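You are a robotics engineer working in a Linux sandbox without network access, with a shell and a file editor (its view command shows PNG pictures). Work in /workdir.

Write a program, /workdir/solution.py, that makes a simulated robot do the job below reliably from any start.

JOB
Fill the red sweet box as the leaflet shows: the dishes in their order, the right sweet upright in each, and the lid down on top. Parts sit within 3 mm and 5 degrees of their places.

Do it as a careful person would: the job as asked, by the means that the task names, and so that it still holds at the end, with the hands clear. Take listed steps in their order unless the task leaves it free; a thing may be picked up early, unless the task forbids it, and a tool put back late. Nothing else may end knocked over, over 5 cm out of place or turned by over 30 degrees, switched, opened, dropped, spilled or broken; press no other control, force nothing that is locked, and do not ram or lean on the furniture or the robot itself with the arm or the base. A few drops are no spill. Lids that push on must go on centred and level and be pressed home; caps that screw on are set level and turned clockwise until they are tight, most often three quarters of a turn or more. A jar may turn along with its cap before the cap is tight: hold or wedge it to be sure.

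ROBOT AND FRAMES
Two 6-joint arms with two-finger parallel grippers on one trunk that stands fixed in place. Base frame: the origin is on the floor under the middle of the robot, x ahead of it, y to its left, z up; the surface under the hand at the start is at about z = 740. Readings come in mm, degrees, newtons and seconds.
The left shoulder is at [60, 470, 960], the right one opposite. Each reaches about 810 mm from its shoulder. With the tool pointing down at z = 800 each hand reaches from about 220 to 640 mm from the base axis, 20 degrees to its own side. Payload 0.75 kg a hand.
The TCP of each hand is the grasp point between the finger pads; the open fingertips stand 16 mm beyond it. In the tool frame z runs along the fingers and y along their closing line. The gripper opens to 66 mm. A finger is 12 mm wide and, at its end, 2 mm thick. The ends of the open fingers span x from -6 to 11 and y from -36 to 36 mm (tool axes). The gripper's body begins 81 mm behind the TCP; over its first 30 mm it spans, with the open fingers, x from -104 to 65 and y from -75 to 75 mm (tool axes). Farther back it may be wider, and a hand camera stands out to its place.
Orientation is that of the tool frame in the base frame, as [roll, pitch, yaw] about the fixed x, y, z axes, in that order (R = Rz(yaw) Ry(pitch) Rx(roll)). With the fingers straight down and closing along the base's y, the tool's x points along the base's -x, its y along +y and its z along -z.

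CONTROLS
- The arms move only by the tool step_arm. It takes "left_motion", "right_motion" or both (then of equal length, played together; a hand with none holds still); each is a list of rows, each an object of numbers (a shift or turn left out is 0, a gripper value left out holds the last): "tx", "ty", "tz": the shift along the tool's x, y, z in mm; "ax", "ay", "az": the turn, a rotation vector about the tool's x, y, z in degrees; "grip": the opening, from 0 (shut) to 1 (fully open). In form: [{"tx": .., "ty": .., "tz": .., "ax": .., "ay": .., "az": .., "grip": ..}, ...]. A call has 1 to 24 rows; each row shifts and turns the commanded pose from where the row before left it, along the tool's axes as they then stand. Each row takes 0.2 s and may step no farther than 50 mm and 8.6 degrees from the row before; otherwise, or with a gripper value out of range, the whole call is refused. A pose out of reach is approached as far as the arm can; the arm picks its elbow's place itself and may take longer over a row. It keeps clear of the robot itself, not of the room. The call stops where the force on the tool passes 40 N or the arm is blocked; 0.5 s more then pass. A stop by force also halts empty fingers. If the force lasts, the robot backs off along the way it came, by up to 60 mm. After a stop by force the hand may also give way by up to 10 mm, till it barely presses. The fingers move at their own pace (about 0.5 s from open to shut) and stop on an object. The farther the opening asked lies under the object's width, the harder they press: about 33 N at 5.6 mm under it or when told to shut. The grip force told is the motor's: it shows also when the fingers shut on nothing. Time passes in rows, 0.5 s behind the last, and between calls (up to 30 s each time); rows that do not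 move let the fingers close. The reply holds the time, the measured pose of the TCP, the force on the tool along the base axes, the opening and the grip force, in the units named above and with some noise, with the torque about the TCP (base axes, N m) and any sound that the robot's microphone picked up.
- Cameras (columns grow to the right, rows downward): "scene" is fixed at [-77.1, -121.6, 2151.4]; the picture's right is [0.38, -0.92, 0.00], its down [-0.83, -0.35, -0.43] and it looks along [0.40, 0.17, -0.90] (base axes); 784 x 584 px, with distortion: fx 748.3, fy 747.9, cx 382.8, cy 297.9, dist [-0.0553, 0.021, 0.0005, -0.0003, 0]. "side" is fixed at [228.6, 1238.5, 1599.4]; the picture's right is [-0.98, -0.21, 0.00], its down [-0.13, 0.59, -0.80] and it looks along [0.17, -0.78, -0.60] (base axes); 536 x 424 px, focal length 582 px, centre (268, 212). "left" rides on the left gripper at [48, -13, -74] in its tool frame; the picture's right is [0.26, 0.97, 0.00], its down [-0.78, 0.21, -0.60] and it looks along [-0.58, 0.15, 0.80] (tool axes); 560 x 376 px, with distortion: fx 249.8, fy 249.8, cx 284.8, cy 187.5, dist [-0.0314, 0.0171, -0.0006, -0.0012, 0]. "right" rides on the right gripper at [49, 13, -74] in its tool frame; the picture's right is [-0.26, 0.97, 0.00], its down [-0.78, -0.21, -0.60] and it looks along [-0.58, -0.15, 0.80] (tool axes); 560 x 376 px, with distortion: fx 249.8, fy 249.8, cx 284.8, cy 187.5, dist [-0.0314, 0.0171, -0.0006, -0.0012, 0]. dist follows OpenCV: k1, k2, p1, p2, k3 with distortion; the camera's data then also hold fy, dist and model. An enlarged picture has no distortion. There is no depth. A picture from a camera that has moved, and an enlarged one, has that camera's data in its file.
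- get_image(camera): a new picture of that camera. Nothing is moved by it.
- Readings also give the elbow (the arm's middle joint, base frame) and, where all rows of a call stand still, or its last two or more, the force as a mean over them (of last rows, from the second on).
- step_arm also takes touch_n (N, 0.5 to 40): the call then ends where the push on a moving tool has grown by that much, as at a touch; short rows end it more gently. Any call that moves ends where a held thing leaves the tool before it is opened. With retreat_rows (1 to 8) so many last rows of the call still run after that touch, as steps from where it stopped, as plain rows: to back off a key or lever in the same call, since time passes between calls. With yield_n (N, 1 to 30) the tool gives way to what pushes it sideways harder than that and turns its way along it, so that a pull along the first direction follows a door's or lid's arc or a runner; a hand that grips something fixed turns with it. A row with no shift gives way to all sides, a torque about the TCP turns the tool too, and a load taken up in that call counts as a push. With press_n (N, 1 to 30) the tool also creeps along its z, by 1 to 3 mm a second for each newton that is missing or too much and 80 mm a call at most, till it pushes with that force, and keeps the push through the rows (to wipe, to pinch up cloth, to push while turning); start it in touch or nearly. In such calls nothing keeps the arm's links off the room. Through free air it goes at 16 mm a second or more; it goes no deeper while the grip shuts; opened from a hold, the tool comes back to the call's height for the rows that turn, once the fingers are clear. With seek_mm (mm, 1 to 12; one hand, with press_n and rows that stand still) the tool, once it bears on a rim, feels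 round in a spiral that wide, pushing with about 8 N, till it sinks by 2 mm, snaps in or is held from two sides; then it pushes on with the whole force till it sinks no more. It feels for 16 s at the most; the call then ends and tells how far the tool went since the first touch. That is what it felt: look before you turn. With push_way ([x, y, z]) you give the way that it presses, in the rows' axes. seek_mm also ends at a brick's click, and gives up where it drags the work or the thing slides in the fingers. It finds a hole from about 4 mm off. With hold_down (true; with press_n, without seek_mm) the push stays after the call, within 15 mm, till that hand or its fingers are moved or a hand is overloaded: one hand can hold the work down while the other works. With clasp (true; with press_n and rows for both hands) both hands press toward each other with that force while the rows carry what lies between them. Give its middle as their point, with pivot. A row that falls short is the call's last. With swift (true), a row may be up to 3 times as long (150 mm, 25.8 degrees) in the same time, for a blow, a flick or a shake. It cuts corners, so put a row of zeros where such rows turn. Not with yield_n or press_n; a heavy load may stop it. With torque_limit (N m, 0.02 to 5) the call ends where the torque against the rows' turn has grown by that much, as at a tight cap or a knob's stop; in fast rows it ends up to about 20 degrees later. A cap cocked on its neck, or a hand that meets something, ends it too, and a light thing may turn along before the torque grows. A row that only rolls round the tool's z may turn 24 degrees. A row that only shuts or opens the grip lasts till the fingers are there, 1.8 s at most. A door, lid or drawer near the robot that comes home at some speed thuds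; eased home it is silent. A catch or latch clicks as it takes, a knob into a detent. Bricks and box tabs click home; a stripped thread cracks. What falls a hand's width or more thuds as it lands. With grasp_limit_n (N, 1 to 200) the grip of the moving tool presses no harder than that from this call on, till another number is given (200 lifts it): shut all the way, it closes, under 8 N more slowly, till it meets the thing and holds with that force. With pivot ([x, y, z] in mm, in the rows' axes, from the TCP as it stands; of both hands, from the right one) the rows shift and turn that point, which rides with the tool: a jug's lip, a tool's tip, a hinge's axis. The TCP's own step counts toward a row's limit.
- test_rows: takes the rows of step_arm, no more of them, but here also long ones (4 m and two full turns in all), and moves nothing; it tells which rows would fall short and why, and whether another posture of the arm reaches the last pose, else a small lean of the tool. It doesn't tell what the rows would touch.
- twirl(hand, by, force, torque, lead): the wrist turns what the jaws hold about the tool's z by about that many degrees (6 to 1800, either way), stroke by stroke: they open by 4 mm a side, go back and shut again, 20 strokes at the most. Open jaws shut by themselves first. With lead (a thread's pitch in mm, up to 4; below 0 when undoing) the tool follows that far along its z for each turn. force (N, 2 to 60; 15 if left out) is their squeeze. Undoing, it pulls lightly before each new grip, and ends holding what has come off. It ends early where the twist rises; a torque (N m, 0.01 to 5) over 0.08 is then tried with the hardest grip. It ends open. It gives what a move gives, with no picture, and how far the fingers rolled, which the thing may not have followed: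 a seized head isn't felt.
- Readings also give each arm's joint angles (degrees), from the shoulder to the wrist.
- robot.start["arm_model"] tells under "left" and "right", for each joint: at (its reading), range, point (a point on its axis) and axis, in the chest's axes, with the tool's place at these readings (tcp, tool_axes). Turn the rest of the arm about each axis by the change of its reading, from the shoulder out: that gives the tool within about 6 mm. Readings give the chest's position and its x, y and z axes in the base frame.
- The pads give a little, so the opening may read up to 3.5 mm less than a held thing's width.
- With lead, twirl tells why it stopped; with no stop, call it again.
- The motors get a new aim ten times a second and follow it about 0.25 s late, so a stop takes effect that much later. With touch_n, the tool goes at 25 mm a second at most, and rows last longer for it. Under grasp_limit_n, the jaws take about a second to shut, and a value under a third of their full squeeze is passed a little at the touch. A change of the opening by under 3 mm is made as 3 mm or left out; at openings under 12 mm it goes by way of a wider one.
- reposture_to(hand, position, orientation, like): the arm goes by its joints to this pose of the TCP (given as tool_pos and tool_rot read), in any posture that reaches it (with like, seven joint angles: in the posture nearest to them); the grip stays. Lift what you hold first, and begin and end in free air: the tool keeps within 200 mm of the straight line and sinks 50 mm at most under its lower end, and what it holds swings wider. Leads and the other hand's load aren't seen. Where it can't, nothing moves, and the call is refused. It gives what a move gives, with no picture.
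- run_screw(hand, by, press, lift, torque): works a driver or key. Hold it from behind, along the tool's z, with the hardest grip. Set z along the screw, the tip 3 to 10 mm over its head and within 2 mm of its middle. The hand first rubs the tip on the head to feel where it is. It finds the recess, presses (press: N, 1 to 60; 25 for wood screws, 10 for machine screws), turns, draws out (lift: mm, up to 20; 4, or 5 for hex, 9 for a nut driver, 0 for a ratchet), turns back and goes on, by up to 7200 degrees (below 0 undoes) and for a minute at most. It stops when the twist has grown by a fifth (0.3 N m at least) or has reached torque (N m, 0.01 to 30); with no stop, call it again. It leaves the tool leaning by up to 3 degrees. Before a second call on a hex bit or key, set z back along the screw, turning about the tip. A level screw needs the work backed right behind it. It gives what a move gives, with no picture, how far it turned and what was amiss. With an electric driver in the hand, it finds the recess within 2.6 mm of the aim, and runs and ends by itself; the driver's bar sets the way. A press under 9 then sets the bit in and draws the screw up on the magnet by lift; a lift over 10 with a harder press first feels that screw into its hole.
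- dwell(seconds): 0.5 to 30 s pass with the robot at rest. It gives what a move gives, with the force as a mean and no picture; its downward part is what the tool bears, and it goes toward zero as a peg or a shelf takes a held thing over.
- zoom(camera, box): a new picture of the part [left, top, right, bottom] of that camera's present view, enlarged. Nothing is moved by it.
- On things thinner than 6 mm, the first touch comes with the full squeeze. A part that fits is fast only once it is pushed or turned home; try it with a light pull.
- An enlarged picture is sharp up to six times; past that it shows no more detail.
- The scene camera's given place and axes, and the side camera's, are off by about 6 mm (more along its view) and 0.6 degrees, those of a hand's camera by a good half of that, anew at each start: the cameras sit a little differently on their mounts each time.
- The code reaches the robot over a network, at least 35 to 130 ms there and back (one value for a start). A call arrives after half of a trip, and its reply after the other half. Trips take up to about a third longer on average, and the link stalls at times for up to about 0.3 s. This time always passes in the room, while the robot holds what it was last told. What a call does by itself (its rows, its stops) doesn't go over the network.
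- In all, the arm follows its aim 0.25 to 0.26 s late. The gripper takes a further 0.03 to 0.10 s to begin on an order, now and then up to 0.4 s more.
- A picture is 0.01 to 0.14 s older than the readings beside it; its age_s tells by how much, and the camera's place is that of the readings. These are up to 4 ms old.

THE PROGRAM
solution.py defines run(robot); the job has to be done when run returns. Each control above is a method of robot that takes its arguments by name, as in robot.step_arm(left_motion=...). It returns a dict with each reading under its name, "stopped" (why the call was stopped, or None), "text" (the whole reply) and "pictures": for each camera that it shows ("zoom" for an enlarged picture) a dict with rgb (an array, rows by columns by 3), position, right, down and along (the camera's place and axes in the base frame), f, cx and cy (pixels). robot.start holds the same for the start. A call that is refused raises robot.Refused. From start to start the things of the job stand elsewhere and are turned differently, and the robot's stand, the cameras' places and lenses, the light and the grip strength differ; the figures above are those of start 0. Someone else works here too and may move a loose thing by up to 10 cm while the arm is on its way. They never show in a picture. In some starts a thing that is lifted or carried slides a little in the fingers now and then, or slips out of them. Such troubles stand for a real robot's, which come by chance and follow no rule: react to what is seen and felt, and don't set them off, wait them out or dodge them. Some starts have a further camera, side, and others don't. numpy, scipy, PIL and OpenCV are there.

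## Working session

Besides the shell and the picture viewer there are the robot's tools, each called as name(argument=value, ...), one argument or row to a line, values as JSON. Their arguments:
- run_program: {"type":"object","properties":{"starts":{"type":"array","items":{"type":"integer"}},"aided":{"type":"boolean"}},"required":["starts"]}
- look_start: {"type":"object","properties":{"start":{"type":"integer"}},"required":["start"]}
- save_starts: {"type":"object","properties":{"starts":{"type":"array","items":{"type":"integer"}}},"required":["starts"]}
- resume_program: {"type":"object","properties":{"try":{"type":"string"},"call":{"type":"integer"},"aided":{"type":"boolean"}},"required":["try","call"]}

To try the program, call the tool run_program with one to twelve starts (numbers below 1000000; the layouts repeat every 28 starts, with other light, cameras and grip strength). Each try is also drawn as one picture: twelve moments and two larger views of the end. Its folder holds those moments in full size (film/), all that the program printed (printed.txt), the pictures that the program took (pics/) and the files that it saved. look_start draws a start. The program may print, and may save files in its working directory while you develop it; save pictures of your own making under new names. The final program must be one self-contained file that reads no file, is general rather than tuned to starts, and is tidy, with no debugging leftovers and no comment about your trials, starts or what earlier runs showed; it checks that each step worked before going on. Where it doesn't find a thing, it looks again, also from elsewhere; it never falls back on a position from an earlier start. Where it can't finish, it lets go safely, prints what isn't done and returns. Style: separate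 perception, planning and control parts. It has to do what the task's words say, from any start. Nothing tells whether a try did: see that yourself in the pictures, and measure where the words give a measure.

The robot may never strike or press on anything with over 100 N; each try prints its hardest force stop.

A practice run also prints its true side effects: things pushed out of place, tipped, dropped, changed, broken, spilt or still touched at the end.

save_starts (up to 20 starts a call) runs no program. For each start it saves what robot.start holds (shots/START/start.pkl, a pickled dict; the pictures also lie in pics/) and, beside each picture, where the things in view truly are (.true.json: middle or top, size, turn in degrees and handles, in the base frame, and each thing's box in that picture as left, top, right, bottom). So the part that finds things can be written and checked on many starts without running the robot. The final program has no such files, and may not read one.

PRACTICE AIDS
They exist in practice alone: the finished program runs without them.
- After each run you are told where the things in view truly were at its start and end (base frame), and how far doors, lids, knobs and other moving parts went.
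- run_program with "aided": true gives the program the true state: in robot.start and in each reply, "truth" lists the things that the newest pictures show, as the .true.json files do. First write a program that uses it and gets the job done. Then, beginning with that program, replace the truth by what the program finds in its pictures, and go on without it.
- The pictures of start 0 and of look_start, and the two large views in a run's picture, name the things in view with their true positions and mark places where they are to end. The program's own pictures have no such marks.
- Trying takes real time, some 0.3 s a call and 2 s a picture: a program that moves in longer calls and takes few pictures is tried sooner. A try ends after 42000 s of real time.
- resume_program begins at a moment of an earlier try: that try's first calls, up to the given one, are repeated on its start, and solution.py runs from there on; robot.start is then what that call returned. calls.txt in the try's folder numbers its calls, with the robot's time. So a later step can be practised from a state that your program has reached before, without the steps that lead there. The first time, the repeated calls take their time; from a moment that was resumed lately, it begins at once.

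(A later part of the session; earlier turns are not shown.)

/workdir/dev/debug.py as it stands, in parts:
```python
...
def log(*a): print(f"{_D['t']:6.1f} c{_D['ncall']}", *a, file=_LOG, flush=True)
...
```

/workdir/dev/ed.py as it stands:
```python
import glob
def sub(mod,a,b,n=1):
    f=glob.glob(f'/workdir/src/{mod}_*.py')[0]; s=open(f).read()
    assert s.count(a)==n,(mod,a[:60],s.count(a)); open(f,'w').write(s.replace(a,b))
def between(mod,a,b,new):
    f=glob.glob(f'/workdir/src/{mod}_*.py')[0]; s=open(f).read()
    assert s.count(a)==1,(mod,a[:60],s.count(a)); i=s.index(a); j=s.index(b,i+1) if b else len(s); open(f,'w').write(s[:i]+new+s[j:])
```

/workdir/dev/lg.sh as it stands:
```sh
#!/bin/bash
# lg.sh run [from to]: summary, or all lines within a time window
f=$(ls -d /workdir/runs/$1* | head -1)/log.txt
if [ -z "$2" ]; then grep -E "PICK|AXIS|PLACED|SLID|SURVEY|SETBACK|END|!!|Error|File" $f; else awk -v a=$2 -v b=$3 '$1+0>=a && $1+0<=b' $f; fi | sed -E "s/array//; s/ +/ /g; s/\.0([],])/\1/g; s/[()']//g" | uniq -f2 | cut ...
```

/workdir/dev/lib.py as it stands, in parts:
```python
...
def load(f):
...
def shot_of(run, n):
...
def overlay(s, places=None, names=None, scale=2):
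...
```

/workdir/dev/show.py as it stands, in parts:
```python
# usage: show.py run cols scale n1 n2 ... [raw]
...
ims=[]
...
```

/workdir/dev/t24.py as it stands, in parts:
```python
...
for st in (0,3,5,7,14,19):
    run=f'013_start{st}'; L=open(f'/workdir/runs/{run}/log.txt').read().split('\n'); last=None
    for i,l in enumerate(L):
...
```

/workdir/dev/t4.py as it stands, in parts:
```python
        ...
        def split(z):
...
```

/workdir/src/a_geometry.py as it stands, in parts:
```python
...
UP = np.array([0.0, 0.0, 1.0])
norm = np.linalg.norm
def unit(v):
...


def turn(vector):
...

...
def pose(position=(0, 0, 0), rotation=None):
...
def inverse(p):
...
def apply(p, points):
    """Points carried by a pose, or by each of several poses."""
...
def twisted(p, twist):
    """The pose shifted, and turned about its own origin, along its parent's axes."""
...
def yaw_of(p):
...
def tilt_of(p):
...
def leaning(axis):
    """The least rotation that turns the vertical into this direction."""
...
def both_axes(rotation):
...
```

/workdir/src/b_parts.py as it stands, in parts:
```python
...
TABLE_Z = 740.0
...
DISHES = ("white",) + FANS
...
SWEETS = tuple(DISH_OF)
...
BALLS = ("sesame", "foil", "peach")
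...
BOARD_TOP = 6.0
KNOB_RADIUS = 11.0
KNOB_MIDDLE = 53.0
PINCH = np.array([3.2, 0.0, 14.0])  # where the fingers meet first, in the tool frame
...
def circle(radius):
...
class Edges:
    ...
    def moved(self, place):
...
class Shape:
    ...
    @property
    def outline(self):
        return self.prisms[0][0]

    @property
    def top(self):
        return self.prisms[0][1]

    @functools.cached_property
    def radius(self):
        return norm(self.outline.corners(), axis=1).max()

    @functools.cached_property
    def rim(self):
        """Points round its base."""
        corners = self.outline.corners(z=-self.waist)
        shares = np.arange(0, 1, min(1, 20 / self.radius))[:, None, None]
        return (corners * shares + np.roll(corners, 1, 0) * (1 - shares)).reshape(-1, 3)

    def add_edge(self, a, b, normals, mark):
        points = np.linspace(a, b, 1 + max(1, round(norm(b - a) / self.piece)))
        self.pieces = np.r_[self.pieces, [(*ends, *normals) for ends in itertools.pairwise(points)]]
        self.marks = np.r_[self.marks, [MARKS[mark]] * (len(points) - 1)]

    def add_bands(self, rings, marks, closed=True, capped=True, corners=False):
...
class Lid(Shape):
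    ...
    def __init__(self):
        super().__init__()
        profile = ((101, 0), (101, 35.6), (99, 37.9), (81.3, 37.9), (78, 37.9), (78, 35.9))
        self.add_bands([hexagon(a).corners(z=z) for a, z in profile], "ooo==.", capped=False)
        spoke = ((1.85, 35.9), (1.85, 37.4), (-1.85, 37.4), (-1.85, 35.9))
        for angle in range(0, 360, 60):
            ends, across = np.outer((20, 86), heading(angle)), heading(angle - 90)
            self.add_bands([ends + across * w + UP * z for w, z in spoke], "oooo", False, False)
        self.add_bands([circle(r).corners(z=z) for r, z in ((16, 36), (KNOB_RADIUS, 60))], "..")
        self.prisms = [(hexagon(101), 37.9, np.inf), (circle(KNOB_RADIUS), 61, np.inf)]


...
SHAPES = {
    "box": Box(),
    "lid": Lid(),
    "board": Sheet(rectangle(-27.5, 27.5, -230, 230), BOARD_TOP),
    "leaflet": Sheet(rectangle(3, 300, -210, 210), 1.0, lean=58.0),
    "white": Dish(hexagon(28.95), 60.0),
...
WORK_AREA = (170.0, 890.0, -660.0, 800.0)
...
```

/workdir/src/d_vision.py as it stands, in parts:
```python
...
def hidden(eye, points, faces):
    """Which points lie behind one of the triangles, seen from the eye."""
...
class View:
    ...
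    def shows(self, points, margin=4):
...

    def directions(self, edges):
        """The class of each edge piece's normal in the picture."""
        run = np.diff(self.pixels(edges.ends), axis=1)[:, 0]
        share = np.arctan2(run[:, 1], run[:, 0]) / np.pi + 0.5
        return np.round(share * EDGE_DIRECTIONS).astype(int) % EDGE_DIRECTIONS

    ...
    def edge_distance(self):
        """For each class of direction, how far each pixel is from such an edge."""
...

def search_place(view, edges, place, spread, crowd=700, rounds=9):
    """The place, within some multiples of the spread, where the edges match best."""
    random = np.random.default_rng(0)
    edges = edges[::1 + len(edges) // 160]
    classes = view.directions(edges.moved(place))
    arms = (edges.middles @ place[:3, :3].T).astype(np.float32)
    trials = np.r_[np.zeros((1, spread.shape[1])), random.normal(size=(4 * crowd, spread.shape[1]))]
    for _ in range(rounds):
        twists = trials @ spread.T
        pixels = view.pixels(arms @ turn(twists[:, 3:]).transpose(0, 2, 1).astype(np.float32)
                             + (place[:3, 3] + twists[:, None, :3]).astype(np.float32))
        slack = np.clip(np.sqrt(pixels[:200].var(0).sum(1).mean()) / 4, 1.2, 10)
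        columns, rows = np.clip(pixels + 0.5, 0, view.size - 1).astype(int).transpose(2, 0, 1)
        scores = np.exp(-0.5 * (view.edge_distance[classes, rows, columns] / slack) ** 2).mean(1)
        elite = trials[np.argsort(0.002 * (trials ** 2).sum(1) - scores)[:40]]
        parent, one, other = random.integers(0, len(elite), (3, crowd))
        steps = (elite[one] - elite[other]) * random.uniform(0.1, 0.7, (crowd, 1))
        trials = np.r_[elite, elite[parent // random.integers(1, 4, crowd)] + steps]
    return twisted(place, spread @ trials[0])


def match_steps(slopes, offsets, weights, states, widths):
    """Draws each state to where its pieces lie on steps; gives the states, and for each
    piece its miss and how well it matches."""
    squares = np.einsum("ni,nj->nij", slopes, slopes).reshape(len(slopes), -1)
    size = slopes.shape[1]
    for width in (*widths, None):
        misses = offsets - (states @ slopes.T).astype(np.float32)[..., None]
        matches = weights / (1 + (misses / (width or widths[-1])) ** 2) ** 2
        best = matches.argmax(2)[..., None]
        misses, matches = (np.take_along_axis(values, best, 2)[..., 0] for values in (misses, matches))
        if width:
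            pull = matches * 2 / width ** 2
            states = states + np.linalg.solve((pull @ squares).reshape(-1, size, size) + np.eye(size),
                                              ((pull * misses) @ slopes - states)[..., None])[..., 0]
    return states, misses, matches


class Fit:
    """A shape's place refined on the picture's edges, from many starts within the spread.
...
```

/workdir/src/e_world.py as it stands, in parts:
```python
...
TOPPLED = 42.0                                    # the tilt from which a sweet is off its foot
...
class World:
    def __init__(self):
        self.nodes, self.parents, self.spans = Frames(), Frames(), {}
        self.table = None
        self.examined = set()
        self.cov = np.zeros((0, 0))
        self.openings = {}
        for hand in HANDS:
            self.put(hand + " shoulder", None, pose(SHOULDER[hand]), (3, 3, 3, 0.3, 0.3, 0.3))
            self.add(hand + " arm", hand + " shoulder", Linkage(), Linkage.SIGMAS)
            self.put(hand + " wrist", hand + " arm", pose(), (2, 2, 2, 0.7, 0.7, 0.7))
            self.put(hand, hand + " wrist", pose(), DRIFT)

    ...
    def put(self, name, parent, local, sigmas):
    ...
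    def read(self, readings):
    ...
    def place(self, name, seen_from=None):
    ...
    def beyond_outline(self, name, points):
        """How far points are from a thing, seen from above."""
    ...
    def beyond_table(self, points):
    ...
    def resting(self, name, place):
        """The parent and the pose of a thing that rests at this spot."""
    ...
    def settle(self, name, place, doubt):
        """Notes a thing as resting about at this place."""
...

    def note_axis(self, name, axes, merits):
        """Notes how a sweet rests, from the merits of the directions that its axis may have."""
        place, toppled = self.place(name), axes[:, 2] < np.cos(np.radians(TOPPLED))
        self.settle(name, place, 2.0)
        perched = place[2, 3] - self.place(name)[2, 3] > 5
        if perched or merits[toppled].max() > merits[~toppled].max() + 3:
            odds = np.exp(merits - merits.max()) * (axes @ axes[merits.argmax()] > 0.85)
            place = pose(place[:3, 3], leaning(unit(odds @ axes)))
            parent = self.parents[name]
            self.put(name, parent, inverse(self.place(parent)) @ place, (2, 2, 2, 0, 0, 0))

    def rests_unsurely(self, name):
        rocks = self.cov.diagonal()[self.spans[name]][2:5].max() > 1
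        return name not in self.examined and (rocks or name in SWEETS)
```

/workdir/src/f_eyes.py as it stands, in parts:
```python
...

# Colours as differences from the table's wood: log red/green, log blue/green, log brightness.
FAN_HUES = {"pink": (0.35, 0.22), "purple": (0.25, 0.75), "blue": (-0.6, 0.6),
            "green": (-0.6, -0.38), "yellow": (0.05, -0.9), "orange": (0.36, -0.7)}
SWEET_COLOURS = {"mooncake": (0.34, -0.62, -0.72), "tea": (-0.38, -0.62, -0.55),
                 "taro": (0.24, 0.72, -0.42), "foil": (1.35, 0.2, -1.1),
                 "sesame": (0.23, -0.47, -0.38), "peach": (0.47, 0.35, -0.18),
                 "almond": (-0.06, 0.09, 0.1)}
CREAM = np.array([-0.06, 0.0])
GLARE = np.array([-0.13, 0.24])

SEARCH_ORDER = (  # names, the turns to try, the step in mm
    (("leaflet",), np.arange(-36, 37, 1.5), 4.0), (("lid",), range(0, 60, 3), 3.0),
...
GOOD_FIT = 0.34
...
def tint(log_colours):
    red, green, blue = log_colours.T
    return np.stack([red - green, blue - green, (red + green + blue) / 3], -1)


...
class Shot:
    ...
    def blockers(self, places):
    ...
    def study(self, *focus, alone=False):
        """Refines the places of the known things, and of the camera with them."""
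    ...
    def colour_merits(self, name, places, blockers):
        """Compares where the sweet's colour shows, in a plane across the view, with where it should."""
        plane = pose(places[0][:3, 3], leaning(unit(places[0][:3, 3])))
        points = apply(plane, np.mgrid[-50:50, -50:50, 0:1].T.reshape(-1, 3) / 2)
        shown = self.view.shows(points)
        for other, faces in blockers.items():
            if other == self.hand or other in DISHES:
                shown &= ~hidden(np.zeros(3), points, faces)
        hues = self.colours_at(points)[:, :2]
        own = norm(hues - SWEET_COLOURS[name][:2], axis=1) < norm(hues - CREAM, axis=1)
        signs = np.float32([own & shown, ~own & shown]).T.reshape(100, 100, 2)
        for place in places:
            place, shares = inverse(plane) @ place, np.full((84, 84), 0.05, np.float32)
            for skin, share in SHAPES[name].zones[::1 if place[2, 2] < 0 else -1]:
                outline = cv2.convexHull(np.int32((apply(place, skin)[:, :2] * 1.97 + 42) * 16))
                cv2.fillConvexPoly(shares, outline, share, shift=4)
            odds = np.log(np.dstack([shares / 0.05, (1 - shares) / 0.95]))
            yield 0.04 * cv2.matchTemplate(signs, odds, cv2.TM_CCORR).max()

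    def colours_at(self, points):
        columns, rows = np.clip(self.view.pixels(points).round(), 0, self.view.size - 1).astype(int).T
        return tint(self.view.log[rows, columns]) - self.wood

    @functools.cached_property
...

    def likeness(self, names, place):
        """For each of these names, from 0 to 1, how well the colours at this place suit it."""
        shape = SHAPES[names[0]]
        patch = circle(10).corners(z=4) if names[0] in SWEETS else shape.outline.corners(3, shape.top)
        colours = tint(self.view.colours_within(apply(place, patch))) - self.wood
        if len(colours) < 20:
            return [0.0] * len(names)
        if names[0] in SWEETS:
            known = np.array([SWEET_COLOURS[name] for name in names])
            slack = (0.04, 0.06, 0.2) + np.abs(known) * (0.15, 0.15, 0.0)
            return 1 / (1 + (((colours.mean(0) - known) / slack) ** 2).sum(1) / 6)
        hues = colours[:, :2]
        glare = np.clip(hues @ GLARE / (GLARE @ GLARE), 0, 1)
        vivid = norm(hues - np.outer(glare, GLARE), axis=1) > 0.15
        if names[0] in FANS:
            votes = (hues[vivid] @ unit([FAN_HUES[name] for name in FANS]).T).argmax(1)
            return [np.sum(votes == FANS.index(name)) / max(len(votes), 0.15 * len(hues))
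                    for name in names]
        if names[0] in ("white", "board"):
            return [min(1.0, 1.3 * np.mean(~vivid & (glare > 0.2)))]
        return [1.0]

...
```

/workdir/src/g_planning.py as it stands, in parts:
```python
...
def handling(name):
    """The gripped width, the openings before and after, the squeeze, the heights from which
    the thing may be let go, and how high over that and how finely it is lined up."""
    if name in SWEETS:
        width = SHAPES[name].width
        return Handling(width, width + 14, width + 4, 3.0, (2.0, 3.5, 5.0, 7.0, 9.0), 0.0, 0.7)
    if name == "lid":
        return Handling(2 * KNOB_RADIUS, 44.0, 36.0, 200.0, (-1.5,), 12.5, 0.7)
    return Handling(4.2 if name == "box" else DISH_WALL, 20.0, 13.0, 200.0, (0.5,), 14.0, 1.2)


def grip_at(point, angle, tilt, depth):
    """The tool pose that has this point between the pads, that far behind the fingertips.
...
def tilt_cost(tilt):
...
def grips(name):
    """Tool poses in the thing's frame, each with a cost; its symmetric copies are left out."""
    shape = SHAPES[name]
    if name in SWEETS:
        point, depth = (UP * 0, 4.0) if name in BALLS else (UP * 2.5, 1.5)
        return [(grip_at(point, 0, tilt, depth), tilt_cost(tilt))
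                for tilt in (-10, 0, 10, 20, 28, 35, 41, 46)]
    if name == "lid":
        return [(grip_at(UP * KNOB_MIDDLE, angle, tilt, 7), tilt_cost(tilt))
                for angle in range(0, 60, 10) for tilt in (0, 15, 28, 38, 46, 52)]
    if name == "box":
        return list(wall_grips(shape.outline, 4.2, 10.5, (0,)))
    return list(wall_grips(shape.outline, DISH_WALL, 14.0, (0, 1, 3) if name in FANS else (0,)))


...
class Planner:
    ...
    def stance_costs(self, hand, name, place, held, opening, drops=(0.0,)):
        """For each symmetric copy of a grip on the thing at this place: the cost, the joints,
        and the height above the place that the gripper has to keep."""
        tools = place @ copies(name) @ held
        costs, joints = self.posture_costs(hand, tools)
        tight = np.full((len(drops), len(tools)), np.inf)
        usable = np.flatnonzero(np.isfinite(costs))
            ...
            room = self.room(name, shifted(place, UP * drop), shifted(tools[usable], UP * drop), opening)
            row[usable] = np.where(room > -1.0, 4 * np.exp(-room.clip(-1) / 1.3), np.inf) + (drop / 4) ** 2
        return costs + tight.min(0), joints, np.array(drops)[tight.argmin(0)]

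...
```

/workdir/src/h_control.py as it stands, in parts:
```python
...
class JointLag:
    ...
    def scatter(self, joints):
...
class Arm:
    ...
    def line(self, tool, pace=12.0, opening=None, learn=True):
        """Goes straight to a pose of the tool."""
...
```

```bash
cd /workdir/dev && ./lg.sh 013_start0 1289 1306 | cut -c1-150; grep -B12 -A12 "PICK lid" ../runs/013_start19/log.txt | grep -E "PICK|grip|held" | cut -c1-150; python show.py 013_start0 3 1 149 150 151 raw
```

```text
1289.2 c938 !! stops so far: 7, the hardest at 44 N
1289.2 c940 PICK lid left tilt 15 cost 1.0 to box at [379.4 -46.1 746.3] lean 0 TRUE [376, -49, 776] 0
1294.3 c941 !! stops so far: 7, the hardest at 44 N
1294.3 c942 p384 l box67 lid75 board60
1296.3 c943 !! stops so far: 7, the hardest at 44 N
1296.3 c943 line z 92.5 miss [ 0.1 1. -0.2 0.1 0.1 -0. ] F [-2.3, 4.7, 0.5]
1296.3 c944 p385 l lid75 board58
1298.1 c945 !! stops so far: 7, the hardest at 44 N
1298.1 c945 line z 68.0 miss [ 0.1 0.4 -1.3 0.2 0.1 0.1] F [-2.2, 4.1, -0.1]
1299.6 c946 !! stops so far: 7, the hardest at 44 N
1299.6 c946 grip 0 {grasp_limit_n: 200.0} -> 23.0 33.4
1301.4 c947 !! stops so far: 7, the hardest at 44 N
1301.4 c947 line z 111.7 miss [ -1. 3.3 -10. 0.9 0.5 0.5] F [0.8, -0.1, -3.6]
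1301.4 c948 p386 l lid80 board53
1301.4 c948 held lid vs plan [ 0. 0.1 -1.2 -0.1 0.1 0.1] open 23.0
1304.1 c949 !! stops so far: 7, the hardest at 44 N | stopped in row 7 left hand: the held thing left the tool; the commanded pose is now the measured
1304.1 c949 SETBACK the left arm stopped in row 7 left hand: the held thing left the tool; the commanded pose is now the measured one
1305.0 c950 !! stops so far: 7, the hardest at 44 N
1305.0 c950 grip 0 {} -> 0.0 26.3
1433.4 c1422    held almond vs plan [-2.2  0.3 -4.4  0.1 -1.  -0. ] open 26.9
1438.8 c1428    grip 35.4 {'grasp_limit_n': 200} -> 35.0 0.1
1446.2 c1435 PICK lid right tilt 0 cost 5.3 to [362. -66.] at [ 536.6 -210.1  740.3] lean 0 TRUE [536.0, -209.0, 770.0] 0
1456.6 c1442    grip 0 {'grasp_limit_n': 200.0} -> 23.1 33.1
1458.6 c1444    held lid vs plan [ 0.9 -0.2 -1.1  0.  -0.7  0.1] open 23.1
1461.6 c1446    held lid vs plan [ 0.8 -0.2 -1.1  0.  -0.8  0.1] open 23.1
1466.4 c1450    held lid vs plan [ 1.4 -0.1 -1.1 -0.2 -0.1  0.2] open 23.1
1467.8 c1451    grip 36.0 {'grasp_limit_n': 200} -> 36.0 0.1
1474.8 c1457 PICK lid left tilt 15 cost 1.2 to box at [363.9 -64.7 745.9] lean 0 TRUE [363.0, -64.0, 776.0] 0
1485.0 c1463    grip 0 {'grasp_limit_n': 200.0} -> 23.1 33.1
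1486.8 c1465    held lid vs plan [-0.4  0.1 -0.5 -0.1 -0.   0.1] open 23.1
1490.1 c1467    held lid vs plan [-0.4  0.1 -0.5 -0.1  0.1  0.2] open 23.1
```

View /workdir/dev/m1.png

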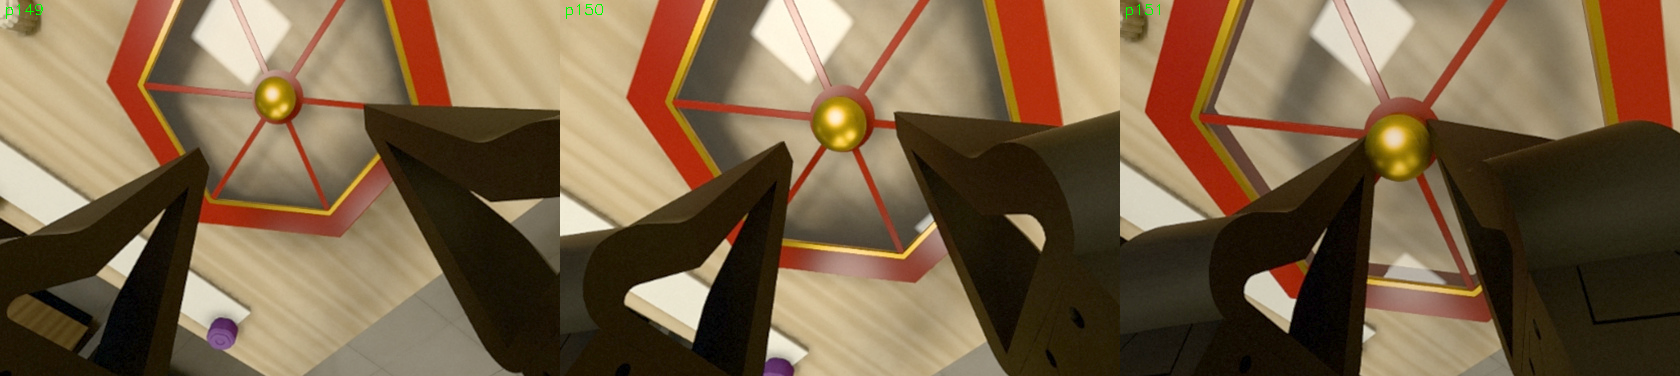

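```bash
cd /workdir/dev && cat > e.py <<'EOF'
from ed import *
sub('b','KNOB_RADIUS = 11.0\nKNOB_MIDDLE = 53.0','KNOB_RADIUS = 12.0\nKNOB_MIDDLE = 49.0')
sub('b','(circle(KNOB_RADIUS), 61, np.inf)','(circle(KNOB_RADIUS), KNOB_MIDDLE + KNOB_RADIUS, np.inf)')
sub('b','''    def add_edge(self, a, b, normals, mark):''','''    @functools.cached_property
    def surface(self):
        """Points strewn evenly over its faces."""
        random = np.random.default_rng(0)
        areas = norm(np.cross(*np.diff(self.faces, axis=1).swapaxes(0, 1)), axis=1)
        faces = random.choice(self.faces, 300, p=areas / areas.sum())
        return np.einsum("nk,nkj->nj", random.dirichlet((1, 1, 1), len(faces)), faces)

    def add_edge(self, a, b, normals, mark):''')
between('g','''        point, depth = (UP * 0''','''    if name == "box":''','''        height, depth = (0.0, 5.0) if name in BALLS else (2.0, 1.5)
        return [(grip_at(UP * (height + rise), 0, tilt, depth), tilt_cost(tilt) + 0.7 * rise)
                for tilt in (-10, 0, 10, 20, 28, 35, 41, 46) for rise in (0, 3)]
    if name == "lid":
        return [(grip_at(UP * KNOB_MIDDLE, angle, tilt, 7.5), tilt_cost(tilt))
                for angle in range(0, 60, 10) for tilt in (0, 15, 28, 38, 46, 52)]
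''')
sub('g','(drop / 4) ** 2','(drop / 6) ** 2')
sub('g','(2.0, 3.5, 5.0, 7.0, 9.0)','(2.0, 4.0, 6.0, 8.0, 10.0)')
sub('d','def search_place(view, edges, place, spread, crowd=700, rounds=9):\n    """The place, within some multiples of the spread, where the edges match best."""\n    random = np.random.default_rng(0)',
 'def search_place(view, edges, place, spread, crowd=700, rounds=9):\n    """The place, within some multiples of the spread, where the edges match best."""\n    random = np.random.default_rng(0)')
EOF
python e.py; grep -E "p[0-9]+ l" ../runs/013_start5/log.txt | awk '$1>380 && $1<460' | cut -c1-120; grep -E "p[0-9]+ [lr]" ../runs/013_start0/log.txt | awk '$1>1305 && $1<1400' | cut -c1-100 | head -20
```

```text
 397.4 c422     p266 l box52 lid93 purple43 orange44 blue75 green83 white33 board69 mooncake23 peach54 almond42
 397.4 c423     p267 l box26 purple37 orange17 mooncake31
 402.3 c425     p268 l box54 orange45 purple39 pink72 yellow71 white26 leaflet78 mooncake24
 402.3 c426     p269 l box19 orange22 purple8 mooncake29
 407.3 c428     p270 l box47 orange37 purple20 blue60 pink61 yellow76 white25 board61 mooncake24 tea64 foil70
 407.3 c429     p271 l box20 orange10 purple7 mooncake27
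 410.2 c431     p272 l box52 orange71 purple64 blue58 pink60 green44 yellow37 white26 board69 foil63
 410.2 c432     p273 l box45 orange79 purple67 blue45 green29 white22
 414.6 c434     p274 l box43 blue65 green60 orange48 yellow63 purple16 pink15 white13 leaflet81
 414.6 c435     p275 l box53 blue78 green70 orange64 yellow48 white15
 419.0 c437     p276 l box48 yellow63 pink60 green66 purple54 blue23 orange31 white19 leaflet90 board74 tea76 peach65 al
 419.0 c438     p277 l box40 yellow91 pink62 green49 purple33 white16
 443.7 c475     p312 l box49 yellow63 green64 pink63 blue20 purple64 orange30 white21 board72 tea72 peach66 almond44
 443.7 c476     p313 l box43 yellow87 green49 pink77 purple52 white19
 448.2 c478     p314 l box44 blue61 green58 orange49 yellow63 purple18 pink15 white19 leaflet81
 448.2 c479     p315 l box56 blue79 green70 orange66 yellow50 white16
 452.7 c481     p316 l box52 orange72 purple62 blue57 pink58 green46 yellow38 white21 board69 foil62
 452.7 c482     p317 l box48 orange82 purple65 blue47 green43 white21
1321.6 c971     p405 l box59 lid80 orange47 purple74 blue71 pink64 green66 yellow59 white56 board49 
1321.6 c972     p406 l box52 lid79 orange49 purple73 blue74 white67 board45 almond18 peach65 sesame4
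1326.0 c974     p407 l box56 lid77 orange67 blue62 purple69 pink71 white59 peach65 tea52
1326.0 c975     p408 l box53 lid79 orange64 purple62 peach67
1330.3 c977     p409 l box37 lid78 board47
1330.3 c978     p410 l box35 lid79 board37
1360.6 c1021     p448 r board76
1368.9 c1027     p451 r lid76 orange26 board67
1371.6 c1029     p452 r box64 lid70
1373.6 c1031     p453 r lid76 leaflet78
1379.7 c1034     p454 l box67 lid68 blue71 orange72 white59 sesame54 almond45 peach77
1382.5 c1036     p455 l box64 lid77 green64 blue76 yellow77 orange70 pink62 purple66 white69 leaflet
1384.7 c1038     p456 l box67 yellow74 pink68 purple56 tea47 peach46
1391.2 c1042     p458 l box66 green76 yellow66 pink73 white61 leaflet81 taro55 tea46
1393.4 c1044     p459 l leaflet81
```

```bash
cd /workdir/dev && cat > t26.py <<'EOF'
from lib import *
import matplotlib; matplotlib.use('Agg'); import matplotlib.pyplot as plt
fig,ax=plt.subplots(2,3,figsize=(16,10))
col=dict(white='gray',green='g',yellow='y',pink='hotpink',purple='purple',orange='orange',blue='b',box='darkred',lid='r',board='c')
for a,st in zip(ax.ravel(),(0,3,5,7,14,19)):
    run=f'013_start{st}'; W=[]; C=collections.defaultdict(list)
    for n in range(20,130):
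        d=pickle.load(open(f'/workdir/runs/{run}/p{n:03d}.pkl','rb'))
        if d['camera']!='left' or d['f']>300 or 'after' not in d: continue
        s=shot_of(run,n); s.world.table=s.world.place('board'); W.append(s.wood); A={k:p for k,p in d['after'].items() if k in SHAPES}; bl=s.blockers({k:p for k,p in A.items() if k in d['scores']})
        for k,v in d['scores'].items():
            if k in col and v>.5 and A[k][2,3]<260:
                P=apply(A[k],SHAPES[k].surface[:60]); keep=s.view.shows(P)
                for f in bl.values(): keep&=~hidden(np.zeros(3),P,f)
                C[k].append(s.colours_at(P[keep])+s.wood)
    w=np.median(W,0); print(st,len(W),w,np.std(W,0))
    for k,c in C.items(): c=np.vstack(c)-w; a.scatter(c[:,0],c[:,1],s=4,c=col[k])
    for k,c in SWEET_COLOURS.items(): a.text(c[0],c[1],k)
    a.set_xlim(-1.3,1.8); a.set_ylim(-1.5,1.4); a.grid()
plt.tight_layout(); plt.savefig('m1.png',dpi=80)
EOF
python t26.py 2>&1 | tail
```

```text
Traceback (most recent call last):
  File "/workdir/dev/t26.py", line 2, in <module>
    import matplotlib; matplotlib.use('Agg'); import matplotlib.pyplot as plt
    ^^^^^^^^^^^^^^^^^
ModuleNotFoundError: No module named 'matplotlib'
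```

```bash
cd /workdir/dev && python - <<'EOF'
s=open('t26.py').read()
s=s.replace("import matplotlib; matplotlib.use('Agg'); import matplotlib.pyplot as plt\nfig,ax=plt.subplots(2,3,figsize=(16,10))","ax=[np.full((420,460,3),255,np.uint8) for _ in range(6)]\nxy=lambda c:(int(190+150*c[0]),int(200-150*c[1]))")
s=s.replace("col=dict(white='gray',green='g',yellow='y',pink='hotpink',purple='purple',orange='orange',blue='b',box='darkred',lid='r',board='c')","col=dict(white=(120,120,120),green=(0,160,0),yellow=(0,210,210),pink=(180,105,255),purple=(160,0,130),orange=(0,130,255),blue=(255,0,0),box=(0,0,90),lid=(0,0,255),board=(255,255,0))").replace("ax.ravel()","ax")
s=s[:s.index("    for k,c in C.items()")]+'''    for k in ('box','lid','board')+DISHES:
        for c in (np.vstack(C[k])-w if k in C else ()): cv2.circle(a,xy(c),1,col[k],-1)
    for k,c in SWEET_COLOURS.items(): cv2.putText(a,k,xy(c),0,.4,0)
    for g in np.arange(-1,1.6,.5): cv2.line(a,xy((g,-2)),xy((g,2)),(200,)*3 if g else 0); cv2.line(a,xy((-2,g)),xy((2,g)),(200,)*3 if g else 0)
cv2.imwrite('m1.png',np.vstack([np.hstack(ax[:3]),np.hstack(ax[3:])]))
'''
open('t26.py','w').write(s)
EOF
python t26.py 2>&1 | tail
```

```text
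0 64 [ 0.12 -0.27  4.3 ] [0.01 0.06 0.67]
3 73 [ 0.18 -0.27  4.77] [0.01 0.02 0.69]
5 28 [ 0.11 -0.22  4.05] [0.02 0.03 0.68]
7 28 [ 0.16 -0.26  5.03] [0.01 0.02 0.7 ]
14 65 [ 0.11 -0.22  3.71] [0.02 0.04 0.67]
19 24 [ 0.13 -0.2   4.7 ] [0.01 0.01 0.72]
```

View /workdir/dev/m1.png

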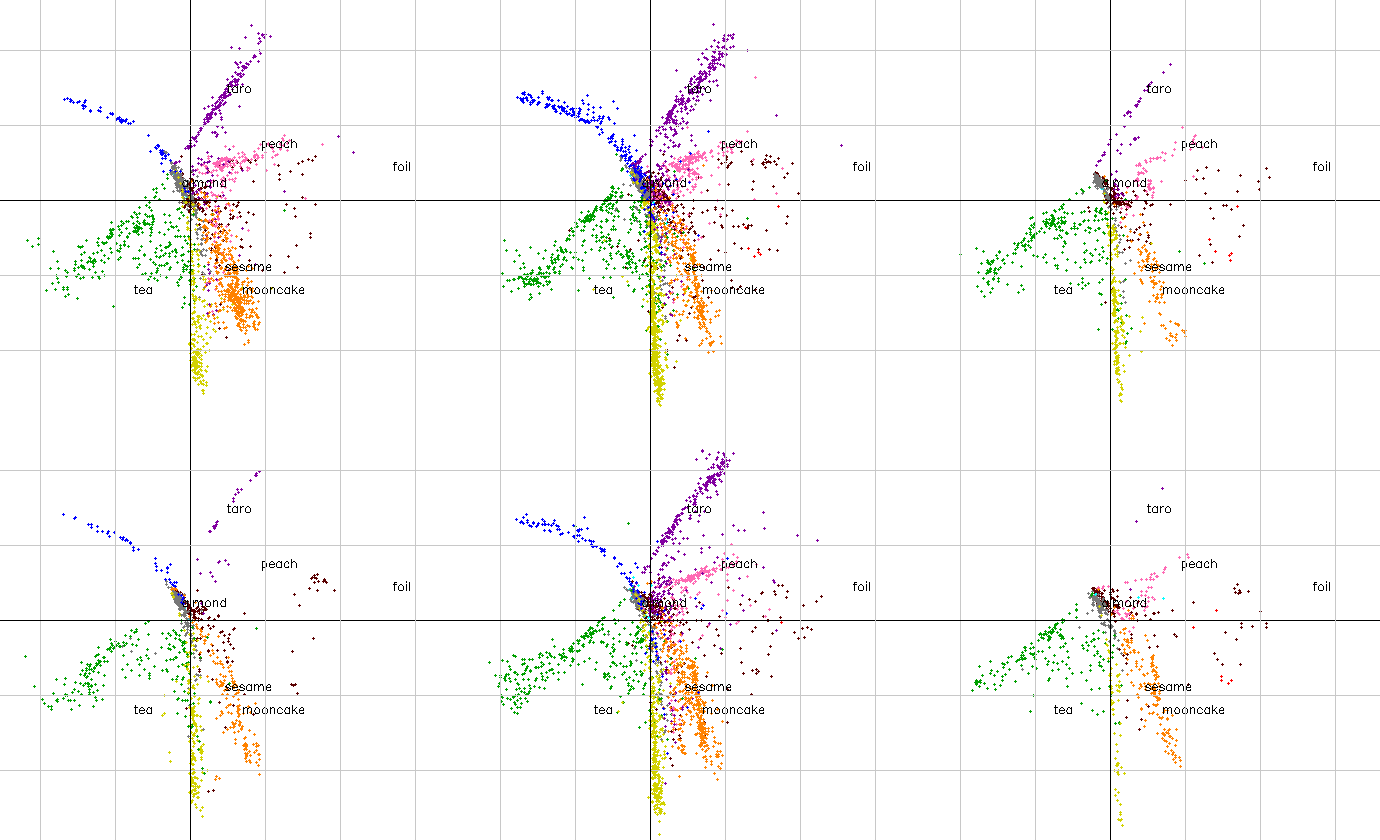

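```bash
cd /workdir/dev && cat > e.py <<'EOF'
from ed import *
between('d','def search_place(','def match_steps(','''def search_place(view, edges, place, spread, patch=None, seed=0, crowd=700, rounds=9):
    """The place, within some multiples of the spread, where the edges match best. A patch gives
    points on the thing's surface, and a map of the picture that tells where they may lie."""
    random = np.random.default_rng(seed)
    edges = edges[::1 + len(edges) // 160]
    classes = view.directions(edges.moved(place))
    arms = np.float32(np.vstack([edges.middles, patch[0]] if patch else [edges.middles]) @ place[:3, :3].T)
    trials = np.r_[np.zeros((1, spread.shape[1])), random.normal(size=(4 * crowd, spread.shape[1]))]
    on_edge, within = np.s_[:, :len(edges)], np.s_[:, len(edges):]
    for _ in range(rounds):
        twists = trials @ spread.T
        pixels = view.pixels(arms @ np.float32(turn(twists[:, 3:]).transpose(0, 2, 1))
                             + np.float32(place[:3, 3] + twists[:, None, :3]))
        slack = np.clip(np.sqrt(pixels[:200].var(0).sum(1).mean()) / 4, 1.2, 10)
        columns, rows = np.clip(pixels + 0.5, 0, view.size - 1).astype(int).transpose(2, 0, 1)
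        distances = view.edge_distance[classes, rows[on_edge], columns[on_edge]]
        scores = np.exp(-0.5 * (distances / slack) ** 2).mean(1) - 0.002 * (trials ** 2).sum(1)
        if patch:
            scores += patch[1][rows[within], columns[within]].mean(1)
        elite = trials[np.argsort(-scores)[:40]]
        parent, one, other = random.integers(0, len(elite), (3, crowd))
        steps = (elite[one] - elite[other]) * random.uniform(0.1, 0.7, (crowd, 1))
        trials = np.r_[elite, elite[parent // random.integers(1, 4, crowd)] + steps]
    return twisted(place, spread @ trials[0])


''')
between('f','# Colours as differences','SEARCH_ORDER = ','''# Colours as differences from the table's wood: log red/green, log blue/green, log brightness.
HUES = {"pink": (0.35, 0.25), "purple": (0.25, 0.75), "blue": (-0.6, 0.6), "green": (-0.6, -0.35),
        "yellow": (0.05, -0.9), "orange": (0.34, -0.7), "white": (-0.11, 0.2), "lid": (0.8, 0.05),
        "mooncake": (0.34, -0.62), "tea": (-0.38, -0.62), "taro": (0.24, 0.72), "foil": (1.35, 0.2),
        "sesame": (0.23, -0.47), "peach": (0.47, 0.35), "almond": (-0.06, 0.09)}
BRIGHTNESS = {"mooncake": -0.72, "tea": -0.55, "taro": -0.42, "foil": -1.1,
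              "sesame": -0.38, "peach": -0.18, "almond": 0.1}
CREAM = np.array([-0.06, 0.05])
GLARE = np.array([-0.13, 0.24])

''')
sub('f','SWEET_COLOURS[name][:2]','HUES[name]')
sub('f','[SWEET_COLOURS[name] for name in names]','[(*HUES[name], BRIGHTNESS[name]) for name in names]')
sub('f','FAN_HUES[name]','HUES[name]')
between('f','''    @functools.cached_property
    def wood''','    def likeness','''    @functools.cached_property
    def wood(self):
        """The table's colour in this picture, or else in the camera's last one that showed it."""
        x0, x1, y0, y1 = WORK_AREA
        spots = np.mgrid[x0:x1:8, y0:y1:8, TABLE_Z:TABLE_Z + 1].reshape(3, -1).T
        points = apply(inverse(self.world.place(self.camera)), spots)
        bare = self.view.shows(points) & (self.world.beyond_table(spots) < -8)
        for name in self.world.things:
            bare &= self.world.beyond_outline(name, spots) > 12
        for faces in self.blockers({}).values():
            bare[bare] = ~hidden(np.zeros(3), points[bare], faces)
        if bare.sum() > (400 if self.hand else 20):
            columns, rows = self.view.pixels(points[bare]).astype(int).T
            self.world.woods[self.camera] = np.median(tint(self.view.log[rows, columns]), axis=0)
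        return self.world.woods.get(self.camera, self.world.woods["scene camera"])

    def colour_map(self, name):
        """For each pixel, from 0 to 1, how near it is to a paler or deeper shade of the thing."""
        hues, own = (tint(self.view.log) - self.wood)[..., :2] - CREAM, HUES[name] - CREAM
        depth = np.clip(hues @ own / (own @ own), 0.4, 1.5)
        misses = norm(hues - depth[..., None] * own, axis=2) / (0.07 + 0.12 * depth * norm(own))
        return cv2.GaussianBlur(np.exp(-misses ** 2), (0, 0), 1.5)

    def hunt(self, name):
        """Looks far round the expected place for a thing that may lie anyhow."""
        world, shape = self.world, SHAPES[name]
        camera, fingers, colours = world.place(self.camera), self.blockers({}), self.colour_map(name)
        turns = np.array((12, 12, 16)) * (name not in SWEETS) * min(1, 80 / shape.radius)
        spread = both_axes(camera[:3, :3].T) * np.r_[22, 22, 10, turns]
        best = GOOD_FIT + 0.25, None
        for seed in range(6):
            place = world.place(name, self.camera)
            for share in (1.0, 0.25, None):
                edges, points = self.edges(name, place, fingers), shape.surface
                for faces in (apply(place, shape.faces), *fingers.values()):
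                    points = points[~hidden(np.zeros(3), apply(place, points), faces)]
                if min(len(edges), len(points)) < 10:
                    break
                if share:
                    place = search_place(self.view, edges, place, spread * share, (points, colours), seed)
                    continue
                fit = Fit(self.view, edges, place, spread / 8, shape.roughness)
                merit = fit.score + self.view.values_at(colours, apply(fit.place, points)).mean()
                if fit.score > GOOD_FIT and merit > best[0]:
                    best = merit, camera @ fit.place
        if best[1] is not None:
            world.perch(name, best[1], np.r_[3, 3, 3, turns / 4])
        return best[1] is not None

''')
sub('f','''        columns, rows = np.clip(self.view.pixels(points).round(), 0, self.view.size - 1).astype(int).T
        return tint(self.view.log[rows, columns]) - self.wood
''','''        return tint(self.view.values_at(self.view.log, points)) - self.wood
''')
sub('f','''            columns, rows = self.view.pixels(points[bare]).astype(int).T
            self.world.woods[self.camera] = np.median(tint(self.view.log[rows, columns]), axis=0)
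''','''            self.world.woods[self.camera] = np.median(tint(self.view.values_at(self.view.log, points[bare])), axis=0)
''')
sub('f','red, green, blue = log_colours.T','red, green, blue = np.moveaxis(log_colours, -1, 0)')
sub('d','    def directions(self, edges):','''    def values_at(self, image, points):
        columns, rows = np.clip(self.pixels(points).round(), 0, self.size - 1).astype(int).T
        return image[rows, columns]

    def directions(self, edges):''')
sub('e','        self.examined = set()\n','        self.woods = {}\n        self.examined = set()\n')
between('e','    def note_axis','    def rests_unsurely','''    def perch(self, name, place, sigmas):
        """Notes a thing as lying just so, on whatever bears it."""
        parent = self.resting(name, place)[0]
        self.put(name, parent, inverse(self.place(parent)) @ place, sigmas)

    def note_axis(self, name, axes, merits):
        """Notes how a sweet rests, from the merits of the directions that its axis may have."""
        place, toppled = self.place(name), axes[:, 2] < np.cos(np.radians(TOPPLED))
        rise = place[2, 3] - self.resting(name, place)[1][2, 3]
        # A ball that is off its foot lies higher.
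        merits = merits + toppled * (2 * np.clip(rise - 3, -2.5, 2.5) if name in BALLS and rise < 9 else -3)
        if toppled[merits.argmax()] or rise > 5:
            odds = np.exp((merits - merits.max()) / 2) * (axes @ axes[merits.argmax()] > 0.8)
            self.perch(name, pose(place[:3, 3], leaning(unit(odds @ axes))), (2, 2, 2, 0, 0, 0))
        else:
            self.settle(name, place, 2.0)

''')
EOF
python e.py; sed -i 's/    s=Shot(w,d\[.camera.\],View(d)); s.meta=d/    s=Shot(w,d["camera"],View(d)); s.meta=d\n    if w.table is None and "board" in w.nodes: w.table=w.place("board")\n    w.woods.setdefault("scene camera",np.array([.14,-.25,4.9]))/' lib.py
cat > t27.py <<'EOF'
from lib import *
ims=[]
for x in sys.argv[2:]:
    n,name=x.split(':'); st,n=n.split('/'); s=shot_of(f'{sys.argv[1]}_start{st}',n); w=s.world
    t=s.meta['truth'].get(name,{})
    t0=time.time(); ok=s.hunt(name); s.study(name,alone=True); P=w.place(name)
    print(x,ok,round(s.scores.get(name,0),2),P[:3,3],round(tilt_of(P)),round(yaw_of(P)),t.get('centre'),t.get('tilt'),t.get('yaw'),round(time.time()-t0,1))
    im=overlay(s,names=[name],scale=.9); cv2.putText(im,x,(4,14),0,.5,(0,255,0),1); ims.append(im)
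ims+=[ims[0]*0]*(-len(ims)%3)
cv2.imwrite('m1.png',np.vstack([np.hstack(ims[i:i+3]) for i in range(0,len(ims),3)]))
EOF
python t27.py 013 5/266:white 5/268:white 5/270:white 5/266:mooncake 5/268:mooncake 0/405:lid
```

```text
5/266:white True 0 [492.25 218.77 725.73] 24 40 [511.0, 125.0, 832.0] 12 41.0 1.0
5/268:white False 0.26 [504.05 215.98 746.41] 23 42 [502.0, 129.0, 835.0] 22 140.0 1.1
5/270:white True 0 [518.89 200.15 721.31] 57 39 [521.0, 121.0, 840.0] 11 -119.0 0.7
5/266:mooncake True 0.37 [514.58 115.39 780.54] 15 0 [519.0, 127.0, 831.0] 12 144.0 1.0
5/268:mooncake False 0.26 [514.1  123.48 758.09] 15 0 [498.0, 137.0, 832.0] 22 -119.0 1.0
0/405:lid True 0.8 [426.61  27.4  761.11] 7 11 [423.0, 20.0, 790.0] 7 71.0 1.5
```

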